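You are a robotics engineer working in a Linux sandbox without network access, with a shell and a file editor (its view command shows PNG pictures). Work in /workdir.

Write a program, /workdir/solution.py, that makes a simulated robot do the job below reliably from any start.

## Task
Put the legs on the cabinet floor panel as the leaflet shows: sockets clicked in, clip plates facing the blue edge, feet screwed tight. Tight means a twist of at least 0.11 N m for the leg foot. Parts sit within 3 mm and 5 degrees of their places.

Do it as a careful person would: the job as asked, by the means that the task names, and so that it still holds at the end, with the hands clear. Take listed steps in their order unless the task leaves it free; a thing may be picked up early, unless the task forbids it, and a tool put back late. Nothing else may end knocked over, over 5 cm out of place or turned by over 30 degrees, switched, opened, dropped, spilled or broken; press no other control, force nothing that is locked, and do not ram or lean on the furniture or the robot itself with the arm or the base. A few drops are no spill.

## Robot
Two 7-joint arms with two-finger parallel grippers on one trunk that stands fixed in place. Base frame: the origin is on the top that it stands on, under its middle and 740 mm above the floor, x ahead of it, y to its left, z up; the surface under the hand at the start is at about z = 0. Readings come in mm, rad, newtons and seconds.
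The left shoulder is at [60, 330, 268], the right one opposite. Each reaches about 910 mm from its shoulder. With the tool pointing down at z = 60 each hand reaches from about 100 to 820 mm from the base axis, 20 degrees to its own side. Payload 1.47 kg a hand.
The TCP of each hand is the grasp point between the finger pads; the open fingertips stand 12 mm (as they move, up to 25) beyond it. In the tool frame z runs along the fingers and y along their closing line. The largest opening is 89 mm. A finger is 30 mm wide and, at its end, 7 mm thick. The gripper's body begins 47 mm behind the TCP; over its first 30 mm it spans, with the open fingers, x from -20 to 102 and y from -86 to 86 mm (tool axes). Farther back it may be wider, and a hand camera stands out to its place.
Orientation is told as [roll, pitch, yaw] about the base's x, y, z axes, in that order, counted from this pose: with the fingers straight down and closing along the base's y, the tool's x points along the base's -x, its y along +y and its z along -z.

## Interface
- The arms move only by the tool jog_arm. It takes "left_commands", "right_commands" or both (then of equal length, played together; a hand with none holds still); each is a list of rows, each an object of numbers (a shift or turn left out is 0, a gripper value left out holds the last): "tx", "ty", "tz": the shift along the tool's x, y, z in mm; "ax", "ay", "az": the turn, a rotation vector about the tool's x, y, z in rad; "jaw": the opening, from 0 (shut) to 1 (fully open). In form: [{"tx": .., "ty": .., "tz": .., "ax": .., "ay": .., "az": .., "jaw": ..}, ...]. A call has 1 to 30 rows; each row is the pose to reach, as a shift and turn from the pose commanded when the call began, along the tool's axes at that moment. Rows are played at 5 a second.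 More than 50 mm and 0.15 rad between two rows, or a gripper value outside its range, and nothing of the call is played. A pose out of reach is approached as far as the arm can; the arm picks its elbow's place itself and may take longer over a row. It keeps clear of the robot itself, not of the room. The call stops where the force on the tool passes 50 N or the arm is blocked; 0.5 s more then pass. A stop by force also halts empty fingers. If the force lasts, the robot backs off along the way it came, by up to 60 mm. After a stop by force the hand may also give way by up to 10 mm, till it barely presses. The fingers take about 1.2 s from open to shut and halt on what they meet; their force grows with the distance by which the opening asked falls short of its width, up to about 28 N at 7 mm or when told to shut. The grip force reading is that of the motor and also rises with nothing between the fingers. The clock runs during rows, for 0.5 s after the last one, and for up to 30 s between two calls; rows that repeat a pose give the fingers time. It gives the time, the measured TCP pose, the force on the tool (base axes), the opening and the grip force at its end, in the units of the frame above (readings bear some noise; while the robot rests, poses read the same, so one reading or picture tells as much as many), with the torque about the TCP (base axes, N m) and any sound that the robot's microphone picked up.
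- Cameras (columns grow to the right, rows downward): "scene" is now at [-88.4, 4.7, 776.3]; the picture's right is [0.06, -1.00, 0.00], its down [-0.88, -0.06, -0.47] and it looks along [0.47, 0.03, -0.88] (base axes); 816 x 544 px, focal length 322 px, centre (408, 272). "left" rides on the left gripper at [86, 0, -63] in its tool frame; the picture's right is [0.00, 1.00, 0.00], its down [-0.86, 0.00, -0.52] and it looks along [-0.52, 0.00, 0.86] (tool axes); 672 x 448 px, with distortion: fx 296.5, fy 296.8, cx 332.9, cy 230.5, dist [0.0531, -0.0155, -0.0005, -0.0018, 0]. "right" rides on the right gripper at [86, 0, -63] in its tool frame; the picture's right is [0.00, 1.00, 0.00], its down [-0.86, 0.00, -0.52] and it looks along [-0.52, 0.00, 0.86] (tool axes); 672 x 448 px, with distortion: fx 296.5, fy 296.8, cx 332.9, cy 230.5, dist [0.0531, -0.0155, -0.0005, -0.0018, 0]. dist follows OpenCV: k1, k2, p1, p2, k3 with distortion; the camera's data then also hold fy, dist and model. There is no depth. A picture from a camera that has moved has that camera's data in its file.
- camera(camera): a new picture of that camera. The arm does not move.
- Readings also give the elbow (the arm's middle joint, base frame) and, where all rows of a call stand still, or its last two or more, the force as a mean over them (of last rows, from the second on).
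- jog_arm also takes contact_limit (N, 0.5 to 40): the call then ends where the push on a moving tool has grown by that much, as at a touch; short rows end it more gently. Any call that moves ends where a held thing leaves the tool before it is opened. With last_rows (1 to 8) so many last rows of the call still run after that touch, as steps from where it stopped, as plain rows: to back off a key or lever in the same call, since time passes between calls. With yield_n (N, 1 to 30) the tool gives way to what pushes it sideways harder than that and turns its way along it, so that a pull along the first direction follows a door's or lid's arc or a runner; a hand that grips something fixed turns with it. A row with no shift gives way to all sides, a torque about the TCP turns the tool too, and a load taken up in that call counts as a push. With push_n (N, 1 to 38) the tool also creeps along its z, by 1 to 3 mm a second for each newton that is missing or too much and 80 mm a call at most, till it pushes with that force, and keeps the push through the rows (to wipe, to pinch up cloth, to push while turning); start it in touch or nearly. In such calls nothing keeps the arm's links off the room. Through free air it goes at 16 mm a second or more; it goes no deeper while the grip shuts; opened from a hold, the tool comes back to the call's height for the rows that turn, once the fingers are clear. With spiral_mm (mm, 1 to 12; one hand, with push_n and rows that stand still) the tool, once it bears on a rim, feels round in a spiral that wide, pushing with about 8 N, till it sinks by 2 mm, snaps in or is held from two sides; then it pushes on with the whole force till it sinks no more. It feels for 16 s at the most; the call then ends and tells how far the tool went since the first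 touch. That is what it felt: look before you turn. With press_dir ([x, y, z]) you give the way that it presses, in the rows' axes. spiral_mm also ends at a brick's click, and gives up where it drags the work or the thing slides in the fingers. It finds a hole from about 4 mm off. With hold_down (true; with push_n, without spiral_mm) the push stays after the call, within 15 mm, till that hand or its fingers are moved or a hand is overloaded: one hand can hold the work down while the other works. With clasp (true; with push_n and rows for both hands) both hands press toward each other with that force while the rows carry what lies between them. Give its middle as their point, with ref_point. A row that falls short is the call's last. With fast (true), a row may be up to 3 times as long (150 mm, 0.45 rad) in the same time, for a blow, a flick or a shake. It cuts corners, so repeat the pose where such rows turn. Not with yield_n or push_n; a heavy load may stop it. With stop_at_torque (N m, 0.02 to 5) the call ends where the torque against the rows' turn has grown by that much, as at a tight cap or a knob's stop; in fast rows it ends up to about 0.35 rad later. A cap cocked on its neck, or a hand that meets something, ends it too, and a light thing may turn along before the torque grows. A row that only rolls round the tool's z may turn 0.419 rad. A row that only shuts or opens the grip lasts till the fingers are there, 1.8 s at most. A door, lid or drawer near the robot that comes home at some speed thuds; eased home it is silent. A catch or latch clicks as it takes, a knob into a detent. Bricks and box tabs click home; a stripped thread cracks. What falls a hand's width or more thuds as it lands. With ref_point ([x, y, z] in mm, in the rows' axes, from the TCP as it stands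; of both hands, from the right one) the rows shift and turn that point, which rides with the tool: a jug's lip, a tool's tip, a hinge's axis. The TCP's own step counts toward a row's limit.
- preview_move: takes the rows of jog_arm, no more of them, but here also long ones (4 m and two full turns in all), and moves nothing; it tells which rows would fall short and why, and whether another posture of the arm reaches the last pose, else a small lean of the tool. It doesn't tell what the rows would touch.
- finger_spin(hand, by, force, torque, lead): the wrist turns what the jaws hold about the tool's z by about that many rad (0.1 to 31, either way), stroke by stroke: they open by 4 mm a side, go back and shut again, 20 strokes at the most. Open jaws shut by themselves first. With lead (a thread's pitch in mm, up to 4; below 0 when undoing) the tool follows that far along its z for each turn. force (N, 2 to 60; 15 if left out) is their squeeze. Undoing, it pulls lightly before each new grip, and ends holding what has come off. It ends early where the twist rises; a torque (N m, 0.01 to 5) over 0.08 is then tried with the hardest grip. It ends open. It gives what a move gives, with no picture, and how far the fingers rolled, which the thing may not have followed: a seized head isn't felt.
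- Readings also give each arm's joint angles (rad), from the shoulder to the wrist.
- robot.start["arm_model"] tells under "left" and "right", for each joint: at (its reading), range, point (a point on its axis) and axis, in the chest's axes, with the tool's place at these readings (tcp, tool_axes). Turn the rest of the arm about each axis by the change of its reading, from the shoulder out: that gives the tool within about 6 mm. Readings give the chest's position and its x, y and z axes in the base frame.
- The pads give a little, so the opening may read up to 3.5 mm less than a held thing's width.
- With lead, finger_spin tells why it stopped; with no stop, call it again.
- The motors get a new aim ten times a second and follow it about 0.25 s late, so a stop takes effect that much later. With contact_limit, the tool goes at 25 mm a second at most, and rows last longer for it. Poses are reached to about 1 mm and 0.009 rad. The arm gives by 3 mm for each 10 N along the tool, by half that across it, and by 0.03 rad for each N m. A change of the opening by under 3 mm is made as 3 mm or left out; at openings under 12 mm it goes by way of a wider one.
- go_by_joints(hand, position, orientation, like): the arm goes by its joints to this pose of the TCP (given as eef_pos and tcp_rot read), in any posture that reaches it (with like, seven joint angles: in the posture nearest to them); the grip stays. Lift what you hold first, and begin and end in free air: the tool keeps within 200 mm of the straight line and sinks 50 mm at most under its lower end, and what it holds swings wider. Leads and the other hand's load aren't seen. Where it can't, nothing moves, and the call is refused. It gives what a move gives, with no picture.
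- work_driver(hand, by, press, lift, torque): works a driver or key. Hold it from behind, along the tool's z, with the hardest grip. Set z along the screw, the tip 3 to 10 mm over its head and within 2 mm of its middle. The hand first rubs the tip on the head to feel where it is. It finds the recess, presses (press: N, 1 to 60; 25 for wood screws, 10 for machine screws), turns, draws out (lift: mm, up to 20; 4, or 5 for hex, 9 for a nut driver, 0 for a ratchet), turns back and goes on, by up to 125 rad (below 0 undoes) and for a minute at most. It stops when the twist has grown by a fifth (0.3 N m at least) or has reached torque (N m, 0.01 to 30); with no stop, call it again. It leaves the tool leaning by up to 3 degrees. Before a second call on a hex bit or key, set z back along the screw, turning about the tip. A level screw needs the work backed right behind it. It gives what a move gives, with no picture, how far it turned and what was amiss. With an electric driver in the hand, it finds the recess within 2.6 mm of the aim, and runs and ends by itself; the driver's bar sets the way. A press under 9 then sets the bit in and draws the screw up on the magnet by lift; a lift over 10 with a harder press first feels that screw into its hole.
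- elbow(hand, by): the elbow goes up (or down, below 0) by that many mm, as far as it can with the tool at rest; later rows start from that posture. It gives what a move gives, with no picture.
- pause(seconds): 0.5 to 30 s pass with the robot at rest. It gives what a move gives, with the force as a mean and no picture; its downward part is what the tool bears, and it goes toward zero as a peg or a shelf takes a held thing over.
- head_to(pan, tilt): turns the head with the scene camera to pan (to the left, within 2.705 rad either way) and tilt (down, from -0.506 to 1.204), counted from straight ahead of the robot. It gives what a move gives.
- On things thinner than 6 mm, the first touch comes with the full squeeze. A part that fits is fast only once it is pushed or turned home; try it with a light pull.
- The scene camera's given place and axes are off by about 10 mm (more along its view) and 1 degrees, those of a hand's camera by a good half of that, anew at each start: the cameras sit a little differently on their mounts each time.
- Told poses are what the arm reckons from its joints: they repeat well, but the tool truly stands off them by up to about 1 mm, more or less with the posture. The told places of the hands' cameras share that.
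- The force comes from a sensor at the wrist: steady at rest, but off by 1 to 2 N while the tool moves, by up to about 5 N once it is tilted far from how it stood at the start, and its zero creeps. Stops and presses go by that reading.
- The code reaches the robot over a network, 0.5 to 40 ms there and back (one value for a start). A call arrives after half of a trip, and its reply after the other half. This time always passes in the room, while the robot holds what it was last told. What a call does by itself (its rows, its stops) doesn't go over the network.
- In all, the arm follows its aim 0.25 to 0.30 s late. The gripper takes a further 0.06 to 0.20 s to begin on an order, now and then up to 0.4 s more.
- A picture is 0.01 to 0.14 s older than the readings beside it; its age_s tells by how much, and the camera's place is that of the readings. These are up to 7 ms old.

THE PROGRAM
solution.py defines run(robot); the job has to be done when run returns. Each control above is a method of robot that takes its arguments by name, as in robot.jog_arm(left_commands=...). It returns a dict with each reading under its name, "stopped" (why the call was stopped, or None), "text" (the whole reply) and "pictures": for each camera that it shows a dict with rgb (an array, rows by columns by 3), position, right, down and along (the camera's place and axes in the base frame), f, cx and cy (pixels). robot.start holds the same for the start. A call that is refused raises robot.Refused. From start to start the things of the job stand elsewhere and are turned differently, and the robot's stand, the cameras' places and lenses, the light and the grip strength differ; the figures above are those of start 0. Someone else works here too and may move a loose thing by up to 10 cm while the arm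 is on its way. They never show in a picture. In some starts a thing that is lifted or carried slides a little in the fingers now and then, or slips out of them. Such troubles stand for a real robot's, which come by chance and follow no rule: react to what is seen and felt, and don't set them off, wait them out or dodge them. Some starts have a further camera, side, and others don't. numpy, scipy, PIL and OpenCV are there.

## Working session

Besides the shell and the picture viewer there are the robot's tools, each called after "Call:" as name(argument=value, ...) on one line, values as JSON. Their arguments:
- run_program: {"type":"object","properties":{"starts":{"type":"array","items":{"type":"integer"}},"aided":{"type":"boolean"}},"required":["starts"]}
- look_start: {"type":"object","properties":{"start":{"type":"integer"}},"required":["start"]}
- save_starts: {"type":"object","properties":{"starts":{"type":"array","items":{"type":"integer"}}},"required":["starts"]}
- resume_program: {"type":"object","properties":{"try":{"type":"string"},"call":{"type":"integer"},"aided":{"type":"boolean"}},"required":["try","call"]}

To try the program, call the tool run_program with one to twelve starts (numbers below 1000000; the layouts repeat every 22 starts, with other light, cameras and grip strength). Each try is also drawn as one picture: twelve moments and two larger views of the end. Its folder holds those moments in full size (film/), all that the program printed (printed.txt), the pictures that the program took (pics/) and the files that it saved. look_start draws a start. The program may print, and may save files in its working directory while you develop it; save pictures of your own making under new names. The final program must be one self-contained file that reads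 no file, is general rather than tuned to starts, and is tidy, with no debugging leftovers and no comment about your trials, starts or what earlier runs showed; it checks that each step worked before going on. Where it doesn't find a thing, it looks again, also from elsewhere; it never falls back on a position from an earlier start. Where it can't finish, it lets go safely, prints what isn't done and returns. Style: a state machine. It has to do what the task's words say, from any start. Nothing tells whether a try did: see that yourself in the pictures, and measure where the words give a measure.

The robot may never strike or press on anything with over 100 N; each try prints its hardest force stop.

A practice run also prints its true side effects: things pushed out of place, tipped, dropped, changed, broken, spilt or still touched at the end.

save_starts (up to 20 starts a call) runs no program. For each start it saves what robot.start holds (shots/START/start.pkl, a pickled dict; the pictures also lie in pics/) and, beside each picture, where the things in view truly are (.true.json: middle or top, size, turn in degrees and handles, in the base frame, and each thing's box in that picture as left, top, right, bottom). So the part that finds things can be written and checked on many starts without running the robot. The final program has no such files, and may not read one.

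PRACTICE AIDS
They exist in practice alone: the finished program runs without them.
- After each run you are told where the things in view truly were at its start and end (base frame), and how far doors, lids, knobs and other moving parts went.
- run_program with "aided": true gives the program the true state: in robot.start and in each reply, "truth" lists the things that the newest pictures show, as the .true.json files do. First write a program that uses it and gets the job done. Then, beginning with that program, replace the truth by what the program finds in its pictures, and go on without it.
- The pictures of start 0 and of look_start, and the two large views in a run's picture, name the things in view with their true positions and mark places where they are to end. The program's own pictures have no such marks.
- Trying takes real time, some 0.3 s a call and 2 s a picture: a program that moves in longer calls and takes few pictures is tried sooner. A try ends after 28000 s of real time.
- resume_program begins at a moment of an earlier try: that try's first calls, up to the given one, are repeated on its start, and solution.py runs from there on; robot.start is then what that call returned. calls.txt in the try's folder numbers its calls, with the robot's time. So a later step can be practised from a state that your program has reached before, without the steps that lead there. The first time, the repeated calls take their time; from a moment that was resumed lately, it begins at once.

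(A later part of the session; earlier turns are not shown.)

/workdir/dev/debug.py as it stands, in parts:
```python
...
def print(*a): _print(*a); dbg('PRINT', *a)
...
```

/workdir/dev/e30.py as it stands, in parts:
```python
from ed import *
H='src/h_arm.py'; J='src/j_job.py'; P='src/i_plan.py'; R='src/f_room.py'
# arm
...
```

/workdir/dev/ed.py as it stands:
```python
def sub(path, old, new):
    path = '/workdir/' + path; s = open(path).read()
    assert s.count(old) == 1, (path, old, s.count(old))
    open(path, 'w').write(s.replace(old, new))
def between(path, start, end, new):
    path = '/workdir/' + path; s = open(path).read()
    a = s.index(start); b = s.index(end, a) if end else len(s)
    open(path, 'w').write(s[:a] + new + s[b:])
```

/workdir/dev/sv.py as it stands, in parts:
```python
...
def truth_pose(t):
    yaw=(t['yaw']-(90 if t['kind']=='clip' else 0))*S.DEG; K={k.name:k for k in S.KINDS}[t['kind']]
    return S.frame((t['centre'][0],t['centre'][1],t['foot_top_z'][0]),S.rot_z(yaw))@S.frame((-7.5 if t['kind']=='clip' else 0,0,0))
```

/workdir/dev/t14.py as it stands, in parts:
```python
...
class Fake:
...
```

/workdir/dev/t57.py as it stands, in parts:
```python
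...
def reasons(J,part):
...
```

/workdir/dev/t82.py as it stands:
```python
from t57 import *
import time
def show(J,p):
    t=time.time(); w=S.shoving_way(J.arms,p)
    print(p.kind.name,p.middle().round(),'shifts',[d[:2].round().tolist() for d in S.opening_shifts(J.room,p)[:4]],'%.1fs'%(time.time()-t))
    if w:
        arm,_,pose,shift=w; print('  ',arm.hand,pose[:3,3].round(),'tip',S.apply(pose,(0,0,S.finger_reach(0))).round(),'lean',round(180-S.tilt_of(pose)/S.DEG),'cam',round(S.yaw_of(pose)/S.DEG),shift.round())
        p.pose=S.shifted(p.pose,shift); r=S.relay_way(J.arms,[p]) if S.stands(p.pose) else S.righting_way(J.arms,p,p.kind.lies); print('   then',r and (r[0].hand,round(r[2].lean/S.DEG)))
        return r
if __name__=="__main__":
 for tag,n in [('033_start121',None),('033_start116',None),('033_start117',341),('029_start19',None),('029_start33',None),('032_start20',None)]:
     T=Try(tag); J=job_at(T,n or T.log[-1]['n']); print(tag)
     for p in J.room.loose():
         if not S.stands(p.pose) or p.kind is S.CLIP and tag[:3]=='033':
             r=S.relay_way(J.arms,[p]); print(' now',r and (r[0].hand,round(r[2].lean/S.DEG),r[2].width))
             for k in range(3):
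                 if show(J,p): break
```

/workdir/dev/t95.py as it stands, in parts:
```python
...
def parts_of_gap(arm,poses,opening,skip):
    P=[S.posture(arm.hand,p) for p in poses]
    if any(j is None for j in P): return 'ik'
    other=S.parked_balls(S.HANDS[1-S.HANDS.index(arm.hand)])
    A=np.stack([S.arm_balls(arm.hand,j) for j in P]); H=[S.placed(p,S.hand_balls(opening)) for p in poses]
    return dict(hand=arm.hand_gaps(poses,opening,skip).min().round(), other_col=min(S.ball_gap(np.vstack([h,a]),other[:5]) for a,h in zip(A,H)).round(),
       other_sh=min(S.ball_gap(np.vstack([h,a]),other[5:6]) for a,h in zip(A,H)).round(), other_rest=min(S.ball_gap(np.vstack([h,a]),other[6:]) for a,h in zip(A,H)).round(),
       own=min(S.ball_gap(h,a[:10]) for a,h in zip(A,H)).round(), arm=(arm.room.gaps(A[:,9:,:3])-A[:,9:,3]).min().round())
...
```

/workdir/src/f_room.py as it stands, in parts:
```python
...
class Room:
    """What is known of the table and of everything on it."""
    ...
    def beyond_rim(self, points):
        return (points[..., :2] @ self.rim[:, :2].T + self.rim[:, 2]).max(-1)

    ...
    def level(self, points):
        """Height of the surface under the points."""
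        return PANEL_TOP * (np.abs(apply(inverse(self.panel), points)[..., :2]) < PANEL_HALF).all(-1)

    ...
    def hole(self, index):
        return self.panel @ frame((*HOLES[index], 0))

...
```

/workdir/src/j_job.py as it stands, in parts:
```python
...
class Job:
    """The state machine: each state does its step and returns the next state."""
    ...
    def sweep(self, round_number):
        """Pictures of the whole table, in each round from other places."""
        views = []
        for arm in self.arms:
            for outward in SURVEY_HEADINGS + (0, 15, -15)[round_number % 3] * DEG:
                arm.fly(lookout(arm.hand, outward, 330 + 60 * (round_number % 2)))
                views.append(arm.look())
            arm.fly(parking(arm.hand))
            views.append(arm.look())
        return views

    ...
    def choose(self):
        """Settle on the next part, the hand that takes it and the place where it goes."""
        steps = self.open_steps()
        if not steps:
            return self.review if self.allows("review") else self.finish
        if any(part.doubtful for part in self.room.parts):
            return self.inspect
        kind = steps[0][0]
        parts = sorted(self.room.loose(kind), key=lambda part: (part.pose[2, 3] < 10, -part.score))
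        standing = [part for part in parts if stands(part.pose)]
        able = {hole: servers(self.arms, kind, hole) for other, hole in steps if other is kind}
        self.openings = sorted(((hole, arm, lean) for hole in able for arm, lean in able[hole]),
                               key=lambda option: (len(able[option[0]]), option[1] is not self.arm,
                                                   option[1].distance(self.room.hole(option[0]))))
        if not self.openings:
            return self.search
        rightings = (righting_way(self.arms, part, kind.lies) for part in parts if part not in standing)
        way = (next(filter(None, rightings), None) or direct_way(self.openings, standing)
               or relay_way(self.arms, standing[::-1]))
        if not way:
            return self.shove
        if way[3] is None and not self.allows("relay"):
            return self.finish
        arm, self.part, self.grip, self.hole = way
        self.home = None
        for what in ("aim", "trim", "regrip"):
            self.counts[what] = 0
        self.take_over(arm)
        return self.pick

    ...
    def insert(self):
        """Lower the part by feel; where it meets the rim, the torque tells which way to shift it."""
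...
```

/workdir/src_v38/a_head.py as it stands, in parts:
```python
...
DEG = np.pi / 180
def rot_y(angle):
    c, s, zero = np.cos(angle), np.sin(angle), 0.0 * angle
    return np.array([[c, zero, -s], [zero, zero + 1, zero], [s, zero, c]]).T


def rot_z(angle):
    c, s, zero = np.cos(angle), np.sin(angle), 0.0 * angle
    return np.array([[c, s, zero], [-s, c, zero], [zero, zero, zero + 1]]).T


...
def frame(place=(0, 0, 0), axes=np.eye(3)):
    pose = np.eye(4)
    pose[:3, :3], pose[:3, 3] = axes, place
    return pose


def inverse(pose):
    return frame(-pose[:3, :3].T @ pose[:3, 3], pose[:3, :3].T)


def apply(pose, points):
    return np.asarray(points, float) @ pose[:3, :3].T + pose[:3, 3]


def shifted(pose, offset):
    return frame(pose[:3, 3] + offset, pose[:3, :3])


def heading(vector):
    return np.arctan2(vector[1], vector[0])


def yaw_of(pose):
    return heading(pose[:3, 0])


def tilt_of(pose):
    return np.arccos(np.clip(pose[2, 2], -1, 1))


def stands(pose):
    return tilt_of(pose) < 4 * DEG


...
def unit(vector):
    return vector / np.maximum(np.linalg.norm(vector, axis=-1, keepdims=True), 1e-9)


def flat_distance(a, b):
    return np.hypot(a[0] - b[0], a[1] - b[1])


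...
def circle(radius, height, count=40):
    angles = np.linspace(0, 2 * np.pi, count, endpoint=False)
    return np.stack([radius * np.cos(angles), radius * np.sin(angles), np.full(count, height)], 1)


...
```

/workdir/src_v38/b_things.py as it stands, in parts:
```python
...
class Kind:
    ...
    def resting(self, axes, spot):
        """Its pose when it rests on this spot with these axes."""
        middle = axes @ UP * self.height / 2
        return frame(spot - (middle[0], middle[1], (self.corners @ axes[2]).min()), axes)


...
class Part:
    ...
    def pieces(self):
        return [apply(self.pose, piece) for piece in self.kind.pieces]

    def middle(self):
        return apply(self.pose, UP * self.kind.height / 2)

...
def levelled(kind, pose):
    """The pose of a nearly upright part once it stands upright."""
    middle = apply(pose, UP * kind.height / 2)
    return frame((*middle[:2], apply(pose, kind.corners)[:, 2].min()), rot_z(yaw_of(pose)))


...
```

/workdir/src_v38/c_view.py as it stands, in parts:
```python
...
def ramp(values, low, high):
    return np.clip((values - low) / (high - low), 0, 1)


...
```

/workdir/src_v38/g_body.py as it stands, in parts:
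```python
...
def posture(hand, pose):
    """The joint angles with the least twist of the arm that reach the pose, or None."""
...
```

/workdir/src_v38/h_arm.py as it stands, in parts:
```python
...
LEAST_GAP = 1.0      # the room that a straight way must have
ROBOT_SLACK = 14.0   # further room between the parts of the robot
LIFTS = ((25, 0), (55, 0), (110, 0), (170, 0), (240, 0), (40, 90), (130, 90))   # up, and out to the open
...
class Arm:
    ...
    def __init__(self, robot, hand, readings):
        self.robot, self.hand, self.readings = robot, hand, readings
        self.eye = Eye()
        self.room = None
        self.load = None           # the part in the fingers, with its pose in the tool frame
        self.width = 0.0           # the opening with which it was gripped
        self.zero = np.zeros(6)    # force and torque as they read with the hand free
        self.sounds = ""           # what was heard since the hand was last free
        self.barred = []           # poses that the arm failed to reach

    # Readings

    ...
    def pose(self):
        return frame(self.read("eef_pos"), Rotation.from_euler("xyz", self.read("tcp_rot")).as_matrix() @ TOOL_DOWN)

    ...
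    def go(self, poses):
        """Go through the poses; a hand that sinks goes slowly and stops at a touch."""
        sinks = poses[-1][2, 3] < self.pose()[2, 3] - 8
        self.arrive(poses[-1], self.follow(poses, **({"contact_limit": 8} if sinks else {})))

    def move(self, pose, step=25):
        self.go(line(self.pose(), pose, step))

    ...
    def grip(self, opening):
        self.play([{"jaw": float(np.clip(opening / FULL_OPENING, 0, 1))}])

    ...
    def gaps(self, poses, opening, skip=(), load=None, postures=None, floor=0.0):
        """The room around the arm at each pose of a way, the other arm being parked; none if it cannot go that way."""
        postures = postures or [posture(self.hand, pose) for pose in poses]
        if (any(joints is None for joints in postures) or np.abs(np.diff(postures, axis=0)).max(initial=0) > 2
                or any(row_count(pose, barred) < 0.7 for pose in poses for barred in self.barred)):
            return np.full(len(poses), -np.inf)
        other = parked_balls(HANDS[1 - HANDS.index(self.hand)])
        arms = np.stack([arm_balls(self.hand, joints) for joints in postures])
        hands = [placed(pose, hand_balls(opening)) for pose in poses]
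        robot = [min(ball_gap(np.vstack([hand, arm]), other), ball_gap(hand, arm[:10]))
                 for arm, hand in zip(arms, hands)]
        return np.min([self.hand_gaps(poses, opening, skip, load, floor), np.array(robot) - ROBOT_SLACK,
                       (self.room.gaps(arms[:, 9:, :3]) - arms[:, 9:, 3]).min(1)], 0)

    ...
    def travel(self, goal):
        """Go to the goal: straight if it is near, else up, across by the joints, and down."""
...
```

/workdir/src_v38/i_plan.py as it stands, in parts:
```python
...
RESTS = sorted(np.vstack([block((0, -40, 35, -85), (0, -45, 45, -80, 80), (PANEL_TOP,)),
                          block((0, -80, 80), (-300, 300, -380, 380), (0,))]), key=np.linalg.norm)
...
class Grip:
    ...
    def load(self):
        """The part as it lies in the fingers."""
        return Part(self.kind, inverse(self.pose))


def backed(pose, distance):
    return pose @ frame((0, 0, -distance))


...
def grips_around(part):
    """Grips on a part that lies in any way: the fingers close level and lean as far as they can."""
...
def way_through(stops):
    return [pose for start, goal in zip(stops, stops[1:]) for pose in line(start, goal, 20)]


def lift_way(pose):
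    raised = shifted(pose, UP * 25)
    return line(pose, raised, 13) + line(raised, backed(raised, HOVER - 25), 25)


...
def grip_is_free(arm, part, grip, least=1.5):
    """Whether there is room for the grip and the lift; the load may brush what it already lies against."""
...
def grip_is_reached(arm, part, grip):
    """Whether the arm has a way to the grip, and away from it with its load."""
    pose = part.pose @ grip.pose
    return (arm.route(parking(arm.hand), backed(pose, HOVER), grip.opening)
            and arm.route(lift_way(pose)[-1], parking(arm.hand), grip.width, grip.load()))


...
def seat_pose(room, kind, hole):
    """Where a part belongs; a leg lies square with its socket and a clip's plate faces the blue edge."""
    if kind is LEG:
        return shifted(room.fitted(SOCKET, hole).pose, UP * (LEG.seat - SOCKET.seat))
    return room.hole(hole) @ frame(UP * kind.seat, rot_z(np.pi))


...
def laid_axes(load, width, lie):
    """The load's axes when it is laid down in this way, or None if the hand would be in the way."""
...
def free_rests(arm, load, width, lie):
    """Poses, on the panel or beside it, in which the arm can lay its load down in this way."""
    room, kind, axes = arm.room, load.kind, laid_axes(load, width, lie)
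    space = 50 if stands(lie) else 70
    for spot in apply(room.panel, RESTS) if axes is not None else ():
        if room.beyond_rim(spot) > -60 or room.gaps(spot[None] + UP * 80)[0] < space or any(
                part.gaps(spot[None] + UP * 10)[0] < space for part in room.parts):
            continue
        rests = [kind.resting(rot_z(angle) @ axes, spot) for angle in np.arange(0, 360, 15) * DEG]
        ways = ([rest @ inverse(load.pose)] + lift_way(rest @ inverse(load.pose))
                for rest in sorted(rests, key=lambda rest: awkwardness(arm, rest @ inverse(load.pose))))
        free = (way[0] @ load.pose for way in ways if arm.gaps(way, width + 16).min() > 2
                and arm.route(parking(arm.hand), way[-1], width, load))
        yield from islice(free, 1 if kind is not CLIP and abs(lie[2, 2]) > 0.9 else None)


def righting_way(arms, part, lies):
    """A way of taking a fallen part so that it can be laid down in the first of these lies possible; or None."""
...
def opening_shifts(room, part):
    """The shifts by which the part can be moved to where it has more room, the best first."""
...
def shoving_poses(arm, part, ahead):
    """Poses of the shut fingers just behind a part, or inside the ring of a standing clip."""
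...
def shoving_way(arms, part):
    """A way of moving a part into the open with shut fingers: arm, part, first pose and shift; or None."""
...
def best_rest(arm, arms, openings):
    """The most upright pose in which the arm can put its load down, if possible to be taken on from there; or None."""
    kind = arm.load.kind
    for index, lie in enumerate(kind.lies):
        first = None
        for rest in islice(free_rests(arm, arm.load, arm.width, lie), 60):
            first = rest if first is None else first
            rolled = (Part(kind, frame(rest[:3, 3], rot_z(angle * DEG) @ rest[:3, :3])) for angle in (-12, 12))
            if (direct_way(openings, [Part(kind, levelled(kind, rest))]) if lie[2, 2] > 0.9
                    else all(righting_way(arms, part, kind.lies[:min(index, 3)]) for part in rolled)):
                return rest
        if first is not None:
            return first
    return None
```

```bash
cd /workdir/dev; for f in t14.py t17.py t56.py t58.py t68.py t83.py t89.py; do echo "--- $f"; cat $f; done
```

```text
--- t14.py
from sv import *
C=pickle.load(open('cal.pkl','rb')); R=data.survey_runs(); K={k.name:k for k in S.KINDS}
try: W=pickle.load(open('world.pkl','rb'))
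except Exception:
    W=[]
    for d in R:
        L,T=data.load(d,['top0','top35','top-35','park']); eyes={h:S.Eye(*C[d]['eyes'][h]) for h in S.HANDS}; V=views(L,eyes); P=C[d]['panel']
        W.append((P,S.find_leaflet(V,P),S.find_table(V,P),T))
    pickle.dump(W,open('world.pkl','wb'))
class Fake:
    class Refused(Exception): pass
    def __init__(s):
        s.start={'stopped':None}; s.p={}; s.rows=0; s.flies=0
        for h in S.HANDS: s.start[h+'_contact_force']=s.start[h+'_ft_torque']=[0,0,0]
        for h in S.HANDS: s.set(h,S.parking(h)); s.start[h+'_opening']=89.
    def set(s,h,p):
        s.p[h]=p; q=S.posture(h,p); q=s.start[h+'_joint angles'] if q is None else q
        s.start.update({h+'_eef_pos':p[:3,3],h+'_tcp_rot':S.Rotation.from_matrix(p[:3,:3]@S.TOOL_DOWN).as_euler('xyz'),h+'_joint angles':q})
    def jog_arm(s,**k):
        h=[h for h in S.HANDS if h+'_commands' in k][0]; p0=s.p[h]; last=np.zeros(6); assert len(k[h+'_commands'])<=30
        for r in k[h+'_commands']:
            v=np.array([r.get(n,0) for n in('tx','ty','tz','ax','ay','az')]); assert np.linalg.norm((v-last)[:3])<=50 and np.linalg.norm((v-last)[3:])<=.15,(v,last); last=v
            s.set(h,p0@S.frame(v[:3],S.turn(v[3:]))); s.rows+=1
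            if 'jaw' in r: s.start[h+'_opening']=r['jaw']*89
        return s.start
    def preview_move(s,**k): return {'text':'ok'}
    def go_by_joints(s,hand,position,orientation,like): s.set(hand,S.tool_pose(hand,np.array(like))); s.flies+=1; return s.start
def sim(k,verbose=False):
    P,lf,tb,T=W[k]; room=S.Room(P,lf,tb); room.parts=[S.Part(K[t['kind']],truth_pose(t)) for t in T if t['kind']!='leaflet']
    rb=Fake(); J=S.Job(rb); J.room=room
    for a in J.arms: a.room=room
    out=[]; t0=time.time()
    for it in range(30):
        st=J.choose()
        if st.__name__=='shove':
            way=next(filter(None,(S.shoving_way(J.arms,p) for p in room.loose(J.open_steps()[0][0]))),None)
            if way is None or out.count('SH')>7: out.append('NOSHOVE'); break
            way[1].pose=S.shifted(way[1].pose,way[3]); out.append('SH'); continue
        if st.__name__!='pick': out.append(st.__name__); break
        arm,part,g=J.arm,J.part,J.grip; tag=f"{arm.hand[0]}{part.kind.name[0].upper()}"
        try:
            arm.grip(g.opening); pose=part.pose@g.pose; arm.travel(S.backed(pose,S.HOVER)); arm.move(pose); arm.grip(g.width); room.parts.remove(part); arm.load=S.Part(part.kind,S.inverse(g.pose)); arm.width=g.width; arm.go(S.lift_way(pose))
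            if J.hole is None:
                rest=S.best_rest(arm,J.arms,J.openings); arm.travel(S.lift_way(rest@g.pose)[-1]); arm.load=None; room.parts.append(S.Part(part.kind,rest)); tag+=f"~{g.lean/S.DEG:.0f}w{g.width:.0f}"
            else:
                a=S.best_turn(arm,arm.load,J.hole); seat=S.seat_pose(room,part.kind,J.hole)@S.frame(axes=S.rot_z(a)); arm.travel(S.shifted(seat,S.UP*(part.kind.rim-part.kind.seat+S.HOVER_AT_PLACE))@g.pose)
                home=seat@g.pose; arm.load=None; room.parts.append(S.Part(part.kind,seat,hole=J.hole,done=True)); arm.move(home); arm.grip(g.width+10); arm.move(S.shifted(home,S.UP*90))
                if part.kind is S.CLIP: tag+='['+''.join(a_.hand[0] if S.turning_grip(a_,seat@S.frame(axes=S.rot_z(t*S.DEG)),seat) is not None else '-' for t in (-15,15) for a_ in J.arms)+']'
                if part.kind is S.FOOT:
                    ax=seat[:3,3]; f,l=S.stroke_range(arm,lambda an,r: S.frame(ax+S.UP*r,S.rot_z(an))@S.frame(-ax)@home,65,J.hole); tag+=f'<{(f-l)/S.DEG:.0f}>'
                tag+=str(J.hole)+(f'/{g.lean/S.DEG:.0f}' if g.lean else '')
            if g.room<12: tag+=f"({g.room-(g.opening-g.width)/2:.0f}/{g.opening-g.width:.0f})"
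        except S.Setback as e: out.append(tag+str(part.pose[:2,3].round())+str(e)); break
        out.append(tag)
    print(k,' '.join(out),f'rows {rb.rows} fl {rb.flies} {time.time()-t0:.0f}s',[(p.kind.name,p.pose[:2,3].round().tolist()) for p in room.loose() if p.kind is J.open_steps()[0][0]] if J.open_steps() else '',flush=True)
    return J
if __name__=='__main__':
    for k in [int(a) for a in sys.argv[1:]] or range(22): sim(k)
--- t17.py
from t14 import *
def why(arm,pose,opening,skip=(),load=None):
    q=S.posture(arm.hand,pose)
    if q is None: return 'noIK'
    other=S.parked_balls('left' if arm.hand=='right' else 'right')
    A,H=S.arm_balls(arm.hand,q),S.placed(pose,S.hand_balls(opening))
    return f"p{pose[:3,3].round()} q7 {q[6]:.1f} hand {arm.hand_gaps([pose],opening,skip,load)[0]:.0f} arm {(arm.room.gaps(A[9:,:3])-A[9:,3]).min():.0f} other {S.ball_gap(np.vstack([H,A]),other):.0f} self {S.ball_gap(H,A[:10]):.0f}"
old=S.Arm.travel
def travel(self,goal):
    try: old(self,goal)
    except S.Setback:
        start,op=self.pose(),self.opening(); print(' start',why(self,start,op,load=self.load)); print(' goal',why(self,goal,op,load=self.load))
        raise
S.Arm.travel=travel
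if __name__=='__main__':
    for k in [int(a) for a in sys.argv[1:]]: sim(k)
--- t56.py
from rv import *
ims=[]
for tag in sys.argv[1:]:
    T=Try(tag); L=[l for l in T.log if l['state']=='inspect'][-3:]
    for l in L:
        v=T.view(l['n']); im=(255*(v.rgb[:,:,::-1]/255.)**.7).astype(np.uint8)
        ims.append(label(np.ascontiguousarray(im[40:400,106:566]),f"{tag[9:]} {l['n']}"))
sheet(ims,'a',3)
--- t58.py
from t57 import *
T=Try(sys.argv[1]); L=[l for l in T.log if l['state']=='inspect']; c=np.array(eval(sys.argv[2]),float); ims=[]
for i in range(0,len(L),3):
    ls=L[i:i+3]; room=T.room(ls[0]['n']); near=[p for p in room.loose() if S.flat_distance(p.middle(),c)<50]
    if not near: continue
    th=near[0]; th.doubtful=True; V=[T.view(l['n']) for l in ls]; looks=[(v,room.explained(v,th)) for v in V]
    F=[S.fit_fallen(looks,k,th.middle(),room.standing) for k in S.KINDS]; f=S.ranked(F)[0]
    print([l['n'] for l in ls],th.middle().round(),[round(float(x.score),2) for x in F],f.middle().round(1),round(S.tilt_of(f.pose)/S.DEG),f.shown)
    for v,h in looks: ims.append(label(draw(v,f.kind,f.pose,h,w=130,size=300),f'{v.l["n"]}'))
    if len(ims)>=12: break
sheet(ims,'a',6)
--- t68.py
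import glob,re,ast
for d in sorted(glob.glob('/workdir/runs/0[12]*')):
    try: L=open(d+'/debug.txt').read().split('\n')
    except: continue
    done='All parts are fitted' in '\n'.join(L[-4:])
    for i,l in enumerate(L):
        m=re.search(r'the (\w+) slipped out',l)
        if not m: continue
        inj=any('injected' in x for x in L[max(0,i-6):i])
        pos=re.search(r'\[([-\d. ]+)\]',L[i-1]); st=[x for x in L[:i] if x.startswith('==')][-1].split()[1]
        k=m.group(1)[0]
        before=(['  loose []']+[x for x in L[:i] if x.startswith('  loose')])[-1]; b=ast.literal_eval(before[8:])
        new=None
        for x in [x for x in L[i:] if x.startswith('  loose')][:4]:
            a=ast.literal_eval(x[8:]); c=[p for p in a if p[0]==k and '?' not in p and not any(abs(p[1]-q[1])+abs(p[2]-q[2])<15 for q in b)]
            if c: new=c[0]; break
        print(d[14:],'inj' if inj else 'NAT',m.group(1),st,pos and pos.group(1),'->',new,'OK' if done else '')
--- t83.py
from t57 import *
from t17 import why
import t82
for tag,n,xy in [('033_start116',302,(134,257)),('033_start121',None,(135,395))]:
    T=Try(tag); J=job_at(T,n or T.log[-1]['n']); p=min(J.room.loose(S.CLIP),key=lambda p:S.flat_distance(p.middle(),xy)); arm=J.arms[0]
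    r=S.relay_way(J.arms,[p]); print(tag,' now',r and (r[0].hand,round(r[2].lean/S.DEG),r[2].width))
    sh=S.opening_shifts(J.room,p)[0]; P=S.shoving_poses(arm,p,S.unit(sh)); print(sh,len(P))
    for pose in P[:40]:
        print(S.apply(pose,(0,0,25)).round(),round(180-S.tilt_of(pose)/S.DEG),why(arm,pose,0,[p]),'|',why(arm,S.backed(pose,100),0,[p]),'|R',why(J.arms[1],pose,0,[p])[-45:])
    t82.show(J,p)
T=Try('033_start121'); n=[l['n'] for l in T.log if l['state']=='pick'][-1]; J=job_at(T,n); p=J.room.loose(S.CLIP)[0]
r=S.relay_way(J.arms,[p]); print(' now',r and (r[0].hand,round(r[2].lean/S.DEG),r[2].width)); t82.show(J,p)
--- t89.py
"""Planner on random layouts: t89.py first last"""
import t14
from t17 import *
POOL=np.array([S.apply(S.inverse(P),np.r_[t['centre'][:2],0])[:2] for P,lf,tb,T in W for t in T if t['kind']!='leaflet'])
def layout(seed):
    rng=np.random.default_rng(seed); P,lf,tb,T=W[seed%22]; room=S.Room(P,lf,tb); parts=[]
    for kind in S.KINDS:
        for i in range(kind.count):
            while True:
                loc=POOL[rng.integers(len(POOL))]*(1,rng.choice([-1,1]))+rng.normal(0,30,2); c=S.apply(P,np.r_[loc,0])
                r=25 if kind is S.LEG else 32
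                ds=[S.flat_distance(c,s) for s in S.SHOULDER.values()]
                if (min(ds)>100 and min(ds)<700 and np.linalg.norm(c)>95 and c[0]>-40 and room.beyond_rim(c)<-60 and room.level(c)==0
                    and min(s.gaps(c[None]+S.UP*10)[0] for s in room.fixed)>r and room.fixed[-2].gaps(c[None]+S.UP)[0]>52
                    and all(S.flat_distance(c,p.pose[:3,3])>72 for p in parts)): break
            parts.append(S.Part(kind,S.frame(c,S.rot_z(rng.uniform(0,6.28)))))
    return P,lf,tb,parts
def rsim(seed):
    P,lf,tb,parts=layout(seed); t14.truth_pose=lambda t:t['pose']
    while len(W)<=seed: W.append(None)
    W[seed]=(P,lf,tb,[dict(kind=[n for n in K if K[n] is p.kind][0],pose=p.pose) for p in parts]); return sim(seed)
if __name__=='__main__':
    for s in range(int(sys.argv[1]),int(sys.argv[2])): rsim(s)
```

```bash
cd /workdir; python3 - <<'EOF'
import sys; sys.path.insert(0,'dev')
from ed import *
sub('src/h_arm.py','''        self.barred = []           # poses that the arm failed to reach
''','''        self.barred = []           # poses that the arm failed to reach
        self.slack = ROBOT_SLACK
''')
sub('src/h_arm.py','np.array(robot) - ROBOT_SLACK','np.array(robot) - self.slack')
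sub('src/h_arm.py','ROBOT_SLACK = 14.0   # further room between the parts of the robot','ROBOT_SLACK = 14.0   # further room between the parts of the robot, so that it seldom has to halt by itself')
sub('src/j_job.py','''        kind = steps[0][0]
        parts = sorted(''','''        for arm in self.arms:
            arm.slack = ROBOT_SLACK * ramp(self.counts["search"], 3, 1)
        kind = steps[0][0]
        parts = sorted(''')
EOF
cd dev; cat > t96.py <<'EOF'
"""Planner on random drops: t96.py first last"""
from t17 import *
def dropped(seed):
    rng=np.random.default_rng(seed); P,lf,tb,T=W[seed%22]; room=S.Room(P,lf,tb)
    loose=[S.Part(K[t['kind']],truth_pose(t)) for t in T if t['kind']!='leaflet']; rng.shuffle(loose)
    kind=[S.SOCKET,S.LEG,S.LEG,S.CLIP,S.FOOT][rng.integers(5)]; n=rng.integers(kind.count)
    for k in S.KINDS:
        mine=[p for p in loose if p.kind is k]
        holes=rng.permutation(k.count)
        for i in range(k.count if k is not kind else n):
            room.parts.append(S.Part(k,S.seat_pose(room,k,holes[i]),hole=int(holes[i]),done=True)); loose.remove(mine[i])
        if k is kind: me=mine[n]; loose.remove(me); hole=holes[n]; break
    room.parts+=loose
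    while True:
        a=me.pose[:3,3]+(room.hole(hole)[:3,3]-me.pose[:3,3])*rng.uniform(0,1); a[:2]+=rng.normal(0,35,2); a[2]=0
        lie={S.LEG:S.rot_y(np.pi/2)}.get(kind) if kind is S.LEG else [S.rot_y(t*S.DEG) for t in (0,107,107,180)][rng.integers(4)] if kind is S.SOCKET else [S.rot_y(t*S.DEG) for t in (0,75,100,180)][rng.integers(4)] if kind is S.FOOT else kind.lies[rng.integers(3)]
        yaw=rng.uniform(0,6.283); axes=S.rot_z(yaw)@lie; d=S.rot_z(yaw)@(0,1,0)
        def at(c): return S.Part(kind,kind.resting(axes,c*(1,1,0)+S.UP*room.level(c)))
        def free(p):
            pts=S.apply(p.pose,kind.corners)+S.UP*1; pts=np.vstack([pts,(pts+p.middle())/2])
            return min([s.gaps(pts).min() for s in room.fixed]+[q.gaps(pts).min() for q in room.parts]+[p.gaps(np.vstack(q.pieces())).min() for q in room.parts])>0
        if not free(at(a)) or room.beyond_rim(a)>-20: continue
        lv=room.level(a)
        for s in range(int(rng.exponential(130 if kind is S.LEG else 50)/2)):
            b=a+2*d
            if room.level(b)!=lv:
                if lv==0: break
                b=b+45*d; lv=0
            if not free(at(b)) : break
            a=b
        if room.beyond_rim(a)<-5: break
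    room.parts.append(at(a)); return room,room.parts[-1]
def rescue(seed,verbose=False):
    room,part=dropped(seed); rb=Fake(); J=S.Job(rb); J.room=room; J.counts['search']=1; kind=part.kind
    for a in J.arms: a.room=room
    out=[]; t0=time.time(); head=f'{seed} {kind.name} {part.middle().round()} t{S.tilt_of(part.pose)/S.DEG:.0f} ax{S.heading(part.pose[:3,2])/S.DEG:.0f}'; ok=False
    for it in range(30):
        if not room.loose(kind): ok=True; break
        st=J.choose()
        if st.__name__=='shove':
            way=next(filter(None,(S.shoving_way(J.arms,p) for p in room.loose(kind))),None)
            if way is None or out.count('SH')>7:
                J.counts['search']+=1; out.append('search')
                if J.counts['search']>3: break
                continue
            way[1].pose=S.shifted(way[1].pose,way[3]); out.append('SH'); continue
        if st.__name__!='pick': out.append(st.__name__); break
        arm,p,g=J.arm,J.part,J.grip; tag=arm.hand[0]
        if J.hole is not None:
            room.parts.remove(p); room.parts.append(S.Part(kind,S.seat_pose(room,kind,J.hole),hole=J.hole,done=True)); out.append('.')
            if p is part: ok=True; break
            continue
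        try:
            arm.grip(g.opening); pose=p.pose@g.pose; arm.travel(S.backed(pose,S.HOVER)); arm.move(pose); arm.grip(g.width); room.parts.remove(p); arm.load=S.Part(kind,S.inverse(g.pose)); arm.width=g.width; arm.go(S.lift_way(pose))
            rest=S.best_rest(arm,J.arms,J.openings)
            if rest is None: out.append('NOREST'); break
            arm.travel(S.lift_way(rest@g.pose)[-1]); arm.load=None
            if rest[2,2]>.9: rest=S.levelled(kind,rest)
            room.parts.append(S.Part(kind,rest)); tag+=f"~{g.lean/S.DEG:.0f}w{g.width:.0f}t{S.tilt_of(rest)/S.DEG:.0f}"
            if p is part: part=room.parts[-1]
        except S.Setback as e: out.append(tag+str(e)); break
        out.append(tag)
    print('OK  ' if ok else 'FAIL',head,' '.join(out),f'{time.time()-t0:.0f}s',flush=True)
    return J,part
if __name__=='__main__':
    for s in (range(int(sys.argv[1]),int(sys.argv[2])) if len(sys.argv)==3 else map(int,sys.argv[1:])): rescue(s)
EOF
(timeout 560 python3 t96.py 0 100 > /tmp/da.txt 2>&1 &) ; timeout 560 python3 t96.py 100 200 > /tmp/db.txt 2>&1; sleep 3; wc -l /tmp/da.txt /tmp/db.txt; cat /tmp/da.txt /tmp/db.txt | grep "FAIL\|search\|SH\|Error" | cut -c1-200
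```

```text
   81 /tmp/da.txt
   96 /tmp/db.txt
  177 total
OK   9 socket [ 162. -351.   27.] t107 ax-78 SH r~0w57t107 l~30w57t0 . 10s
OK   12 socket [123. 413.  27.] t107 ax150 . . . SH l~20w57t107 SH l~30w57t0 . 43s
FAIL 23 leg [494. 212.  19.] t90 ax-21 l~0w38t90 l~-10w38t90 l~-10w38t90 l~-10w38t90 l~-10w38t90 l~-10w38t90 l~-10w38t90 l~-10w38t90 l~-10w38t90 l~-10w38t90 l~-10w38t90 l~-10w38t90 l~-10w38t90 l~-10w3
FAIL 24 leg [ 467. -252.   19.] t90 ax15 r~0w38t90 r~0w38t90 r~0w38t90 r~0w38t90 r~0w38t90 r~0w38t90 r~0w38t90 r~0w38t90 r~0w38t90 r~0w38t90 r~0w38t90 r~0w38t90 r~0w38t90 r~0w38t90 r~0w38t90 r~0w38t90
FAIL 45 leg [689. 193.  19.] t90 ax-105 . r~20w38t0 . search search search 7s
FAIL 55 clip [111. 405.  35.] t90 ax-177 . search search search 7s
FAIL 58 clip [121. 268.  25.] t90 ax-87 search search search 9s
OK   60 foot [101. 255.  19.] t0 ax0 . . r~20w53t0 . search l~30w53t0 . 14s
OK   80 clip [147. 272.  10.] t0 ax0 . SH SH l~20w48t0 . 7s
OK   101 foot [108.   6.  24.] t75 ax125 r~20w53t0 . SH l~10w53t0 . 17s
FAIL 112 leg [348. 193.  38.] t90 ax-85 l~-10w38t90 l~0w38t90 l~0w38t90 l~0w38t90 l~0w38t90 l~0w38t90 l~0w38t90 l~0w38t90 l~0w38t90 l~0w38t90 l~0w38t90 l~0w38t90 l~0w38t90 l~0w38t90 l~0w38t90 l~0w38t9
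OK   118 leg [489. 291.  19.] t90 ax-179 . SH r~-40w38t0 . 4s
OK   146 clip [195.  25.  29.] t0 ax0 . SH . 5s
OK   175 leg [59. 85. 19.] t90 ax87 . . SH r~30w38t0 . 9s
```

```bash
cd /workdir/dev; cat > t97.py <<'EOF'
from t96 import *
for seed in map(int,sys.argv[1:]):
    room,part=dropped(seed); J=S.Job(Fake()); J.room=room
    for a in J.arms: a.room=room
    print(seed,'panel',room.panel[:3,3].round(),round(S.yaw_of(room.panel)/S.DEG),[(p.kind.name[0],*p.pose[:2,3].round().astype(int).tolist(),p.hole) for p in room.parts])
    for it in range(3):
        w=S.righting_way(J.arms,part,part.kind.lies)
        if not w: print('none'); break
        arm,_,g,_=w; load=g.load(); room.parts.remove(part)
        print(' ',arm.hand,part.middle().round(),round(S.heading(part.pose[:3,2])/S.DEG),'lean',round(g.lean/S.DEG),g.width,[(S.laid_axes(load,g.width,lie) is not None,len(list(S.free_rests(arm,load,g.width,lie)))) for lie in part.kind.lies])
        arm.load,arm.width=load,g.width; rest=S.best_rest(arm,J.arms,[]); arm.load=None; part=S.Part(part.kind,rest); room.parts.append(part)
        if S.stands(rest): print('  stands',rest[:3,3].round()); break
    G=S.grips_around(part); print('  upright-able',Counter((round(g.lean/S.DEG),g.width) for g in G if S.laid_axes(g.load(),g.width,part.kind.lies[0]) is not None))
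EOF
sed -i 's/^from t96 import \*/from t96 import *\nfrom collections import Counter/' t97.py; python3 t97.py 23 24 112 45
```

```text
23 panel [359. -30.   0.] 0 [('s', 274, -170, 1), ('s', 444, -170, 3), ('s', 444, 110, 2), ('s', 274, 110, 0), ('l', 274, 110, 0), ('l', 444, -170, 3), ('c', 204, -328, None), ('f', 295, 417, None), ('f', 470, -405, None), ('f', 113, -462, None), ('f', 560, 229, None), ('c', 352, 221, None), ('l', 434, 341, None), ('l', 445, 231, None)]
  left [494. 212.  19.] -21 lean 0 38 [(False, 0), (True, 266)]
  left [359. -30.  38.] -60 lean -10 38 [(False, 0), (True, 284)]
  left [359. -30.  38.] -60 lean -10 38 [(False, 0), (True, 284)]
  upright-able Counter({(-60, 38): 9, (-50, 38): 9, (-40, 38): 9, (30, 38): 9, (40, 38): 9, (50, 38): 9, (-60, 28): 6, (-50, 28): 5, (50, 28): 5, (-40, 28): 3, (-30, 28): 3, (30, 28): 3, (40, 28): 3})
24 panel [310.  20.   0.] 0 [('s', 395, -119, 3), ('s', 225, -120, 1), ('s', 395, 161, 2), ('s', 225, 160, 0), ('l', 395, -119, 3), ('l', 225, -120, 1), ('l', 395, 161, 2), ('c', 78, 157, None), ('f', 198, -257, None), ('c', 135, -57, None), ('f', 245, -376, None), ('f', 210, 313, None), ('f', 427, 358, None), ('l', 416, -266, None)]
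  right [ 467. -252.   19.] 15 lean 0 38 [(False, 0), (True, 346)]
  right [310.  20.  38.] 60 lean 0 38 [(False, 0), (True, 341)]
  right [310.  20.  38.] 60 lean 0 38 [(False, 0), (True, 341)]
  upright-able Counter({(-60, 38): 9, (-50, 38): 9, (-40, 38): 9, (30, 38): 9, (40, 38): 9, (50, 38): 9, (-60, 28): 6, (-50, 28): 5, (50, 28): 5, (-40, 28): 3, (-30, 28): 3, (30, 28): 3, (40, 28): 3})
112 panel [310.  20.   0.] 0 [('s', 395, 161, 2), ('s', 225, 160, 0), ('s', 395, -119, 3), ('s', 225, -120, 1), ('l', 395, -119, 3), ('l', 395, 161, 2), ('l', 225, 160, 0), ('f', 427, 358, None), ('c', 135, -57, None), ('f', 245, -376, None), ('f', 198, -257, None), ('f', 210, 313, None), ('c', 78, 157, None), ('l', 343, 245, None)]
  left [348. 193.  38.] -85 lean -10 38 [(False, 0), (True, 342)]
  left [310.  20.  38.] -60 lean 0 38 [(False, 0), (True, 343)]
  left [310.  20.  38.] -60 lean 0 38 [(False, 0), (True, 343)]
  upright-able Counter({(-60, 38): 9, (-50, 38): 9, (-40, 38): 9, (30, 38): 9, (40, 38): 9, (50, 38): 9, (-60, 28): 6, (-50, 28): 6, (50, 28): 6, (-40, 28): 3, (-30, 28): 3, (30, 28): 3, (40, 28): 3})
45 panel [359. -30.   0.] 0 [('s', 274, -170, 1), ('s', 444, 110, 2), ('s', 444, -170, 3), ('s', 274, 110, 0), ('l', 444, 110, 2), ('f', 295, 417, None), ('f', 113, -462, None), ('f', 470, -405, None), ('f', 560, 229, None), ('l', 194, -201, None), ('l', 434, 341, None), ('c', 352, 221, None), ('c', 204, -328, None), ('l', 702, 244, None)]
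none
  upright-able Counter({(-60, 38): 9, (-50, 38): 9, (-40, 38): 9, (30, 38): 9, (40, 38): 9, (50, 38): 9, (-60, 28): 6, (-50, 28): 6, (50, 28): 6, (-40, 28): 3, (-30, 28): 3, (30, 28): 3, (40, 28): 3})
```

```bash
cd /workdir/dev; cat > t98.py <<'EOF'
from t96 import *
from collections import Counter
for seed in map(int,sys.argv[1:]):
    room,part=dropped(seed); J=S.Job(Fake()); J.room=room
    for a in J.arms: a.room=room
    lie=part.kind.lies[0]; print(seed)
    for arm in J.arms:
      for g in S.grips_around(part):
        ax=S.laid_axes(g.load(),g.width,lie)
        if ax is None: continue
        g.opening=g.width+7; pose=part.pose@g.pose
        if abs(S.inverse(g.pose)[1,3])>99: continue
        free=S.posture(arm.hand,pose) is not None and S.grip_is_free(arm,part,g)
        if not free: continue
        room.parts.remove(part); n=len(list(S.free_rests(arm,g.load(),g.width,lie))); room.parts.append(part)
        print(' ',arm.hand,g.width,round(g.lean/S.DEG),'put lean',round(180-S.tilt_of(S.frame(axes=ax)@g.pose)/S.DEG),'rests',n,'reached',bool(S.grip_is_reached(arm,part,g)))
EOF
python3 t98.py 24 23 | uniq -c
```

```text
      1 24
      1 23
```

```bash
cd /workdir/dev; cat > t99.py <<'EOF'
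from t96 import *
from t95 import parts_of_gap
from t57 import reasons
from collections import Counter
for seed in map(int,sys.argv[1:]):
    room,part=dropped(seed); J=S.Job(Fake()); J.room=room
    for a in J.arms: a.room=room; a.slack=0
    print(seed,part.kind.name,part.middle().round(),part.pose[:3,:3].round(1).tolist(),'panel',room.panel[:3,3].round(),[(p.kind.name[0],*p.pose[:2,3].round().astype(int).tolist()) for p in room.parts if S.flat_distance(p.middle(),part.middle())<200])
    reasons(J,part)
    for d in S.opening_shifts(room,part)[:14]:
        P=S.shoving_poses(J.arms[0],part,S.unit(d)); c=Counter()
        for pose in P:
            for arm in J.arms:
                end=S.shifted(pose,d+10*S.unit(d)); r=parts_of_gap(arm,S.way_through([S.backed(pose,100),pose,end,S.backed(end,100)]),0,[part])
                c[arm.hand[0]+':'+(r if r=='ik' else min(r,key=r.get)+str(min(r.values())//10*10))]+=1
        print(d.round(),len(P),dict(c))
EOF
python3 t99.py 55 58
```

```text
55 clip [111. 405.  35.] [[-0.0, 0.0, -1.0], [-0.0, -1.0, -0.0], [-1.0, 0.0, 0.0]] panel [260. 169.   0.] [('s', 175, 309), ('l', 175, 309), ('f', 72, 432), ('f', 53, 228), ('c', 121, 406)]
grips 216
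left {'hand': 208, 'ik': 5, 'approach': 3} best hand gap 3.1
right {'hand': 208, 'ik': 8} best hand gap 3.1
[69. 40.  0.] 0 {}
[57. 57.  0.] 0 {}
[113.  65.   0.] 0 {}
[92. 92.  0.] 0 {}
[ 65. 113.   0.] 0 {}
[164.  95.   0.] 0 {}
[ 34. 126.   0.] 0 {}
[251.  67.   0.] 0 {}
[ -0. 130.   0.] 0 {}
[134. 134.   0.] 0 {}
[ 95. 165.   0.] 0 {}
[225. 130.   0.] 0 {}
[77. 21.  0.] 0 {}
[ 49. 184.   0.] 0 {}
58 clip [121. 268.  25.] [[1.0, -0.0, 0.1], [0.1, 0.0, -1.0], [0.0, 1.0, 0.0]] panel [311. 120.   0.] [('s', 226, 260), ('l', 226, 260), ('c', 120, 278)]
grips 216
left {'hand': 212, 'approach': 3, 'ik': 1} best hand gap 4.8
right {'hand': 212, 'ik': 2, 'approach': 2} best hand gap 4.8
[-40. -69.   0.] 8 {'l:ik': 8, 'r:ik': 8}
[ -34. -126.    0.] 6 {'l:ik': 4, 'r:other_sh-30.0': 1, 'r:ik': 5, 'l:hand-40.0': 1, 'l:hand-50.0': 1}
[-57. -57.   0.] 4 {'l:ik': 4, 'r:ik': 4}
[ -65. -113.    0.] 8 {'l:ik': 8, 'r:ik': 8}
[-92. -92.   0.] 4 {'l:ik': 4, 'r:ik': 4}
[-113.  -65.    0.] 6 {'l:ik': 6, 'r:ik': 6}
[-21. -77.   0.] 6 {'l:ik': 4, 'r:other_sh-30.0': 1, 'r:ik': 5, 'l:hand-40.0': 1, 'l:hand-30.0': 1}
[-134. -134.    0.] 4 {'l:ik': 4, 'r:ik': 4}
[-165.  -95.    0.] 6 {'l:ik': 6, 'r:ik': 6}
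[-10. -39.   0.] 6 {'l:ik': 4, 'r:other_sh-30.0': 1, 'r:ik': 5, 'l:hand-30.0': 2}
[ -0. -40.   0.] 1 {'l:ik': 1, 'r:ik': 1}
[ -0. -80.   0.] 1 {'l:ik': 1, 'r:ik': 1}
[  -0. -130.    0.] 1 {'l:ik': 1, 'r:ik': 1}
[-20. -35.   0.] 8 {'l:ik': 8, 'r:ik': 8}
```

```bash
cd /workdir; python3 - <<'EOF'
import sys; sys.path.insert(0,'dev')
from ed import *
sub('src/i_plan.py','''    for spot in apply(room.panel, RESTS) if axes is not None else ():
''','''    spots = apply(room.panel, RESTS)
    if lie[2, 2] < 0.9:
        # A part that is still to be righted needs room for a leaning hand.
        spots = sorted(spots, key=lambda spot: -room.gaps(spot + circle(110, 110, 12)).mean())
    for spot in spots if axes is not None else ():
''')
sub('src/i_plan.py','''        rests = [kind.resting(rot_z(angle) @ axes, spot) for angle in np.arange(0, 360, 15) * DEG]
''','''        rests = [kind.resting(rot_z(angle) @ axes, spot) for angle in np.arange(0, 360, 15) * DEG]
''')
sub('src/i_plan.py','islice(free_rests(arm, arm.load, arm.width, lie), 60)','islice(free_rests(arm, arm.load, arm.width, lie), 150)')
EOF
cd dev; python3 t96.py 23 24 112 | cut -c1-200; (timeout 540 python3 t96.py 200 300 > /tmp/da.txt 2>&1 &) ; timeout 540 python3 t96.py 300 400 > /tmp/db.txt 2>&1; sleep 3; wc -l /tmp/da.txt /tmp/db.txt; cat /tmp/da.txt /tmp/db.txt | grep "FAIL\|search\|SH\|Error" | cut -c1-200
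```

```text
OK   23 leg [494. 212.  19.] t90 ax-21 l~0w38t90 l~40w38t0 . 5s
OK   24 leg [ 467. -252.   19.] t90 ax15 r~0w38t90 r~40w38t0 . 5s
OK   112 leg [348. 193.  38.] t90 ax-85 l~-10w38t90 r~40w38t0 . 5s
  100 /tmp/da.txt
  100 /tmp/db.txt
  200 total
OK   205 leg [426. 257.  38.] t90 ax-128 . SH l~0w28t90 r~30w38t0 . 13s
OK   210 foot [ 162. -199.   19.] t0 ax0 . l~20w53t0 . SH r~20w53t0 . 14s
OK   226 leg [676. 226.  19.] t90 ax-114 SH l~0w38t90 r~30w38t0 . 8s
OK   288 foot [190. 109.  49.] t100 ax-9 r~20w53t0 . SH l~40w53t0 . 10s
OK   300 clip [56. 34. 25.] t90 ax44 . SH l~-10w20t90 l~30w56t0 . 9s
OK   301 socket [ 76. -34.  27.] t107 ax65 . SH r~30w57t0 . 4s
OK   304 leg [315. 347.  19.] t90 ax165 SH l~0w38t90 l~-40w38t0 . 10s
FAIL 305 leg [136. 341.  19.] t90 ax93 . . . search search search 19s
FAIL 320 leg [510. 608.  19.] t90 ax23 . . r~20w38t0 . search search search 9s
FAIL 364 leg [636. 283.  19.] t90 ax-159 search search search 3s
```

```bash
cd /workdir/dev; python3 t99.py 305 320 364 | cut -c1-260
```

```text
305 leg [136. 341.  19.] [[-0.0, -1.0, -0.0], [0.0, -0.0, 1.0], [-1.0, 0.0, 0.0]] panel [360.  70.   0.] [('s', 275, 210), ('c', 71, 225), ('f', 267, 447), ('l', 139, 288)]
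grips 288
left {'hand': 271, 'approach': 6, 'ik': 10, 'lift': 1} best hand gap 5.4
right {'hand': 271, 'ik': 17} best hand gap 5.4
[40. -0.  0.] 0 {}
[39. 10.  0.] 0 {}
[ 39. -10.   0.] 0 {}
[  33. -126.    0.] 29 {'l:ik': 25, 'r:ik': 27, 'r:other_col-20.0': 1, 'l:own-10.0': 1, 'l:own-50.0': 2, 'r:other_col-40.0': 1, 'l:own-30.0': 1}
[40. 69.  0.] 6 {'l:own-30.0': 4, 'r:other_col-30.0': 3, 'l:ik': 2, 'r:ik': 3}
[ 40. -69.   0.] 24 {'l:ik': 16, 'r:ik': 22, 'l:hand-10.0': 1, 'l:own-20.0': 3, 'r:other_col-20.0': 1, 'l:own-10.0': 1, 'l:own-30.0': 3, 'r:other_col-30.0': 1}
[35. 20.  0.] 0 {}
[ 35. -20.   0.] 0 {}
[80. -0.  0.] 0 {}
[  49. -184.    0.] 29 {'l:ik': 25, 'r:ik': 27, 'r:other_col-20.0': 1, 'l:own-10.0': 1, 'l:own-50.0': 2, 'r:other_col-40.0': 1, 'l:own-30.0': 1}
[21. 77.  0.] 20 {'l:ik': 16, 'r:other_col-20.0': 2, 'r:other_sh-30.0': 1, 'r:other_col-30.0': 4, 'r:other_sh-40.0': 1, 'r:other_sh-90.0': 1, 'r:other_sh-100.0': 1, 'r:other_col-70.0': 2, 'l:own-20.0': 2, 'r:ik': 4, 'r:other_col-60.0': 3, 'r:other_sh-70.0': 1,
[ 56. -57.   0.] 6 {'l:own-20.0': 4, 'r:ik': 6, 'l:ik': 2}
[28. 28.  0.] 0 {}
[57. 56.  0.] 0 {}
320 leg [510. 608.  19.] [[0.0, -0.4, 0.9], [0.0, 0.9, 0.4], [-1.0, 0.0, 0.0]] panel [310.  20.   0.] [('l', 461, 588)]
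grips 288
left {'hand': 288} best hand gap 0.0
right {'hand': 288} best hand gap 0.0
[-21. -77.   0.] 0 {}
[ -34. -126.    0.] 0 {}
[ -0. -80.   0.] 0 {}
[  -0. -130.    0.] 0 {}
[  -0. -190.    0.] 0 {}
[-40. -69.   0.] 0 {}
[  -0. -260.    0.] 0 {}
[ 21. -77.   0.] 0 {}
[ -65. -113.    0.] 0 {}
[  34. -126.    0.] 0 {}
[-57. -57.   0.] 0 {}
[ 40. -69.   0.] 0 {}
[  49. -184.    0.] 0 {}
[-92. -92.   0.] 0 {}
364 leg [636. 283.  19.] [[-0.0, 0.4, -0.9], [-0.0, -0.9, -0.4], [-1.0, 0.0, 0.0]] panel [310.  20.   0.] [('l', 685, 302)]
grips 288
left {'hand': 288} best hand gap -12.0
right {'hand': 288} best hand gap -12.0
[-40.  69.   0.] 0 {}
[-113.   65.    0.] 0 {}
[-92.  92.   0.] 0 {}
[-57.  57.   0.] 0 {}
[-65. 113.   0.] 0 {}
[-184.   49.    0.] 0 {}
[-134.  134.    0.] 0 {}
[-95. 165.   0.] 0 {}
[-49. 184.   0.] 0 {}
[-184.  184.    0.] 0 {}
[-34. 126.   0.] 0 {}
[-130.  225.    0.] 0 {}
[-67. 251.   0.] 0 {}
[-165.   95.    0.] 0 {}
```

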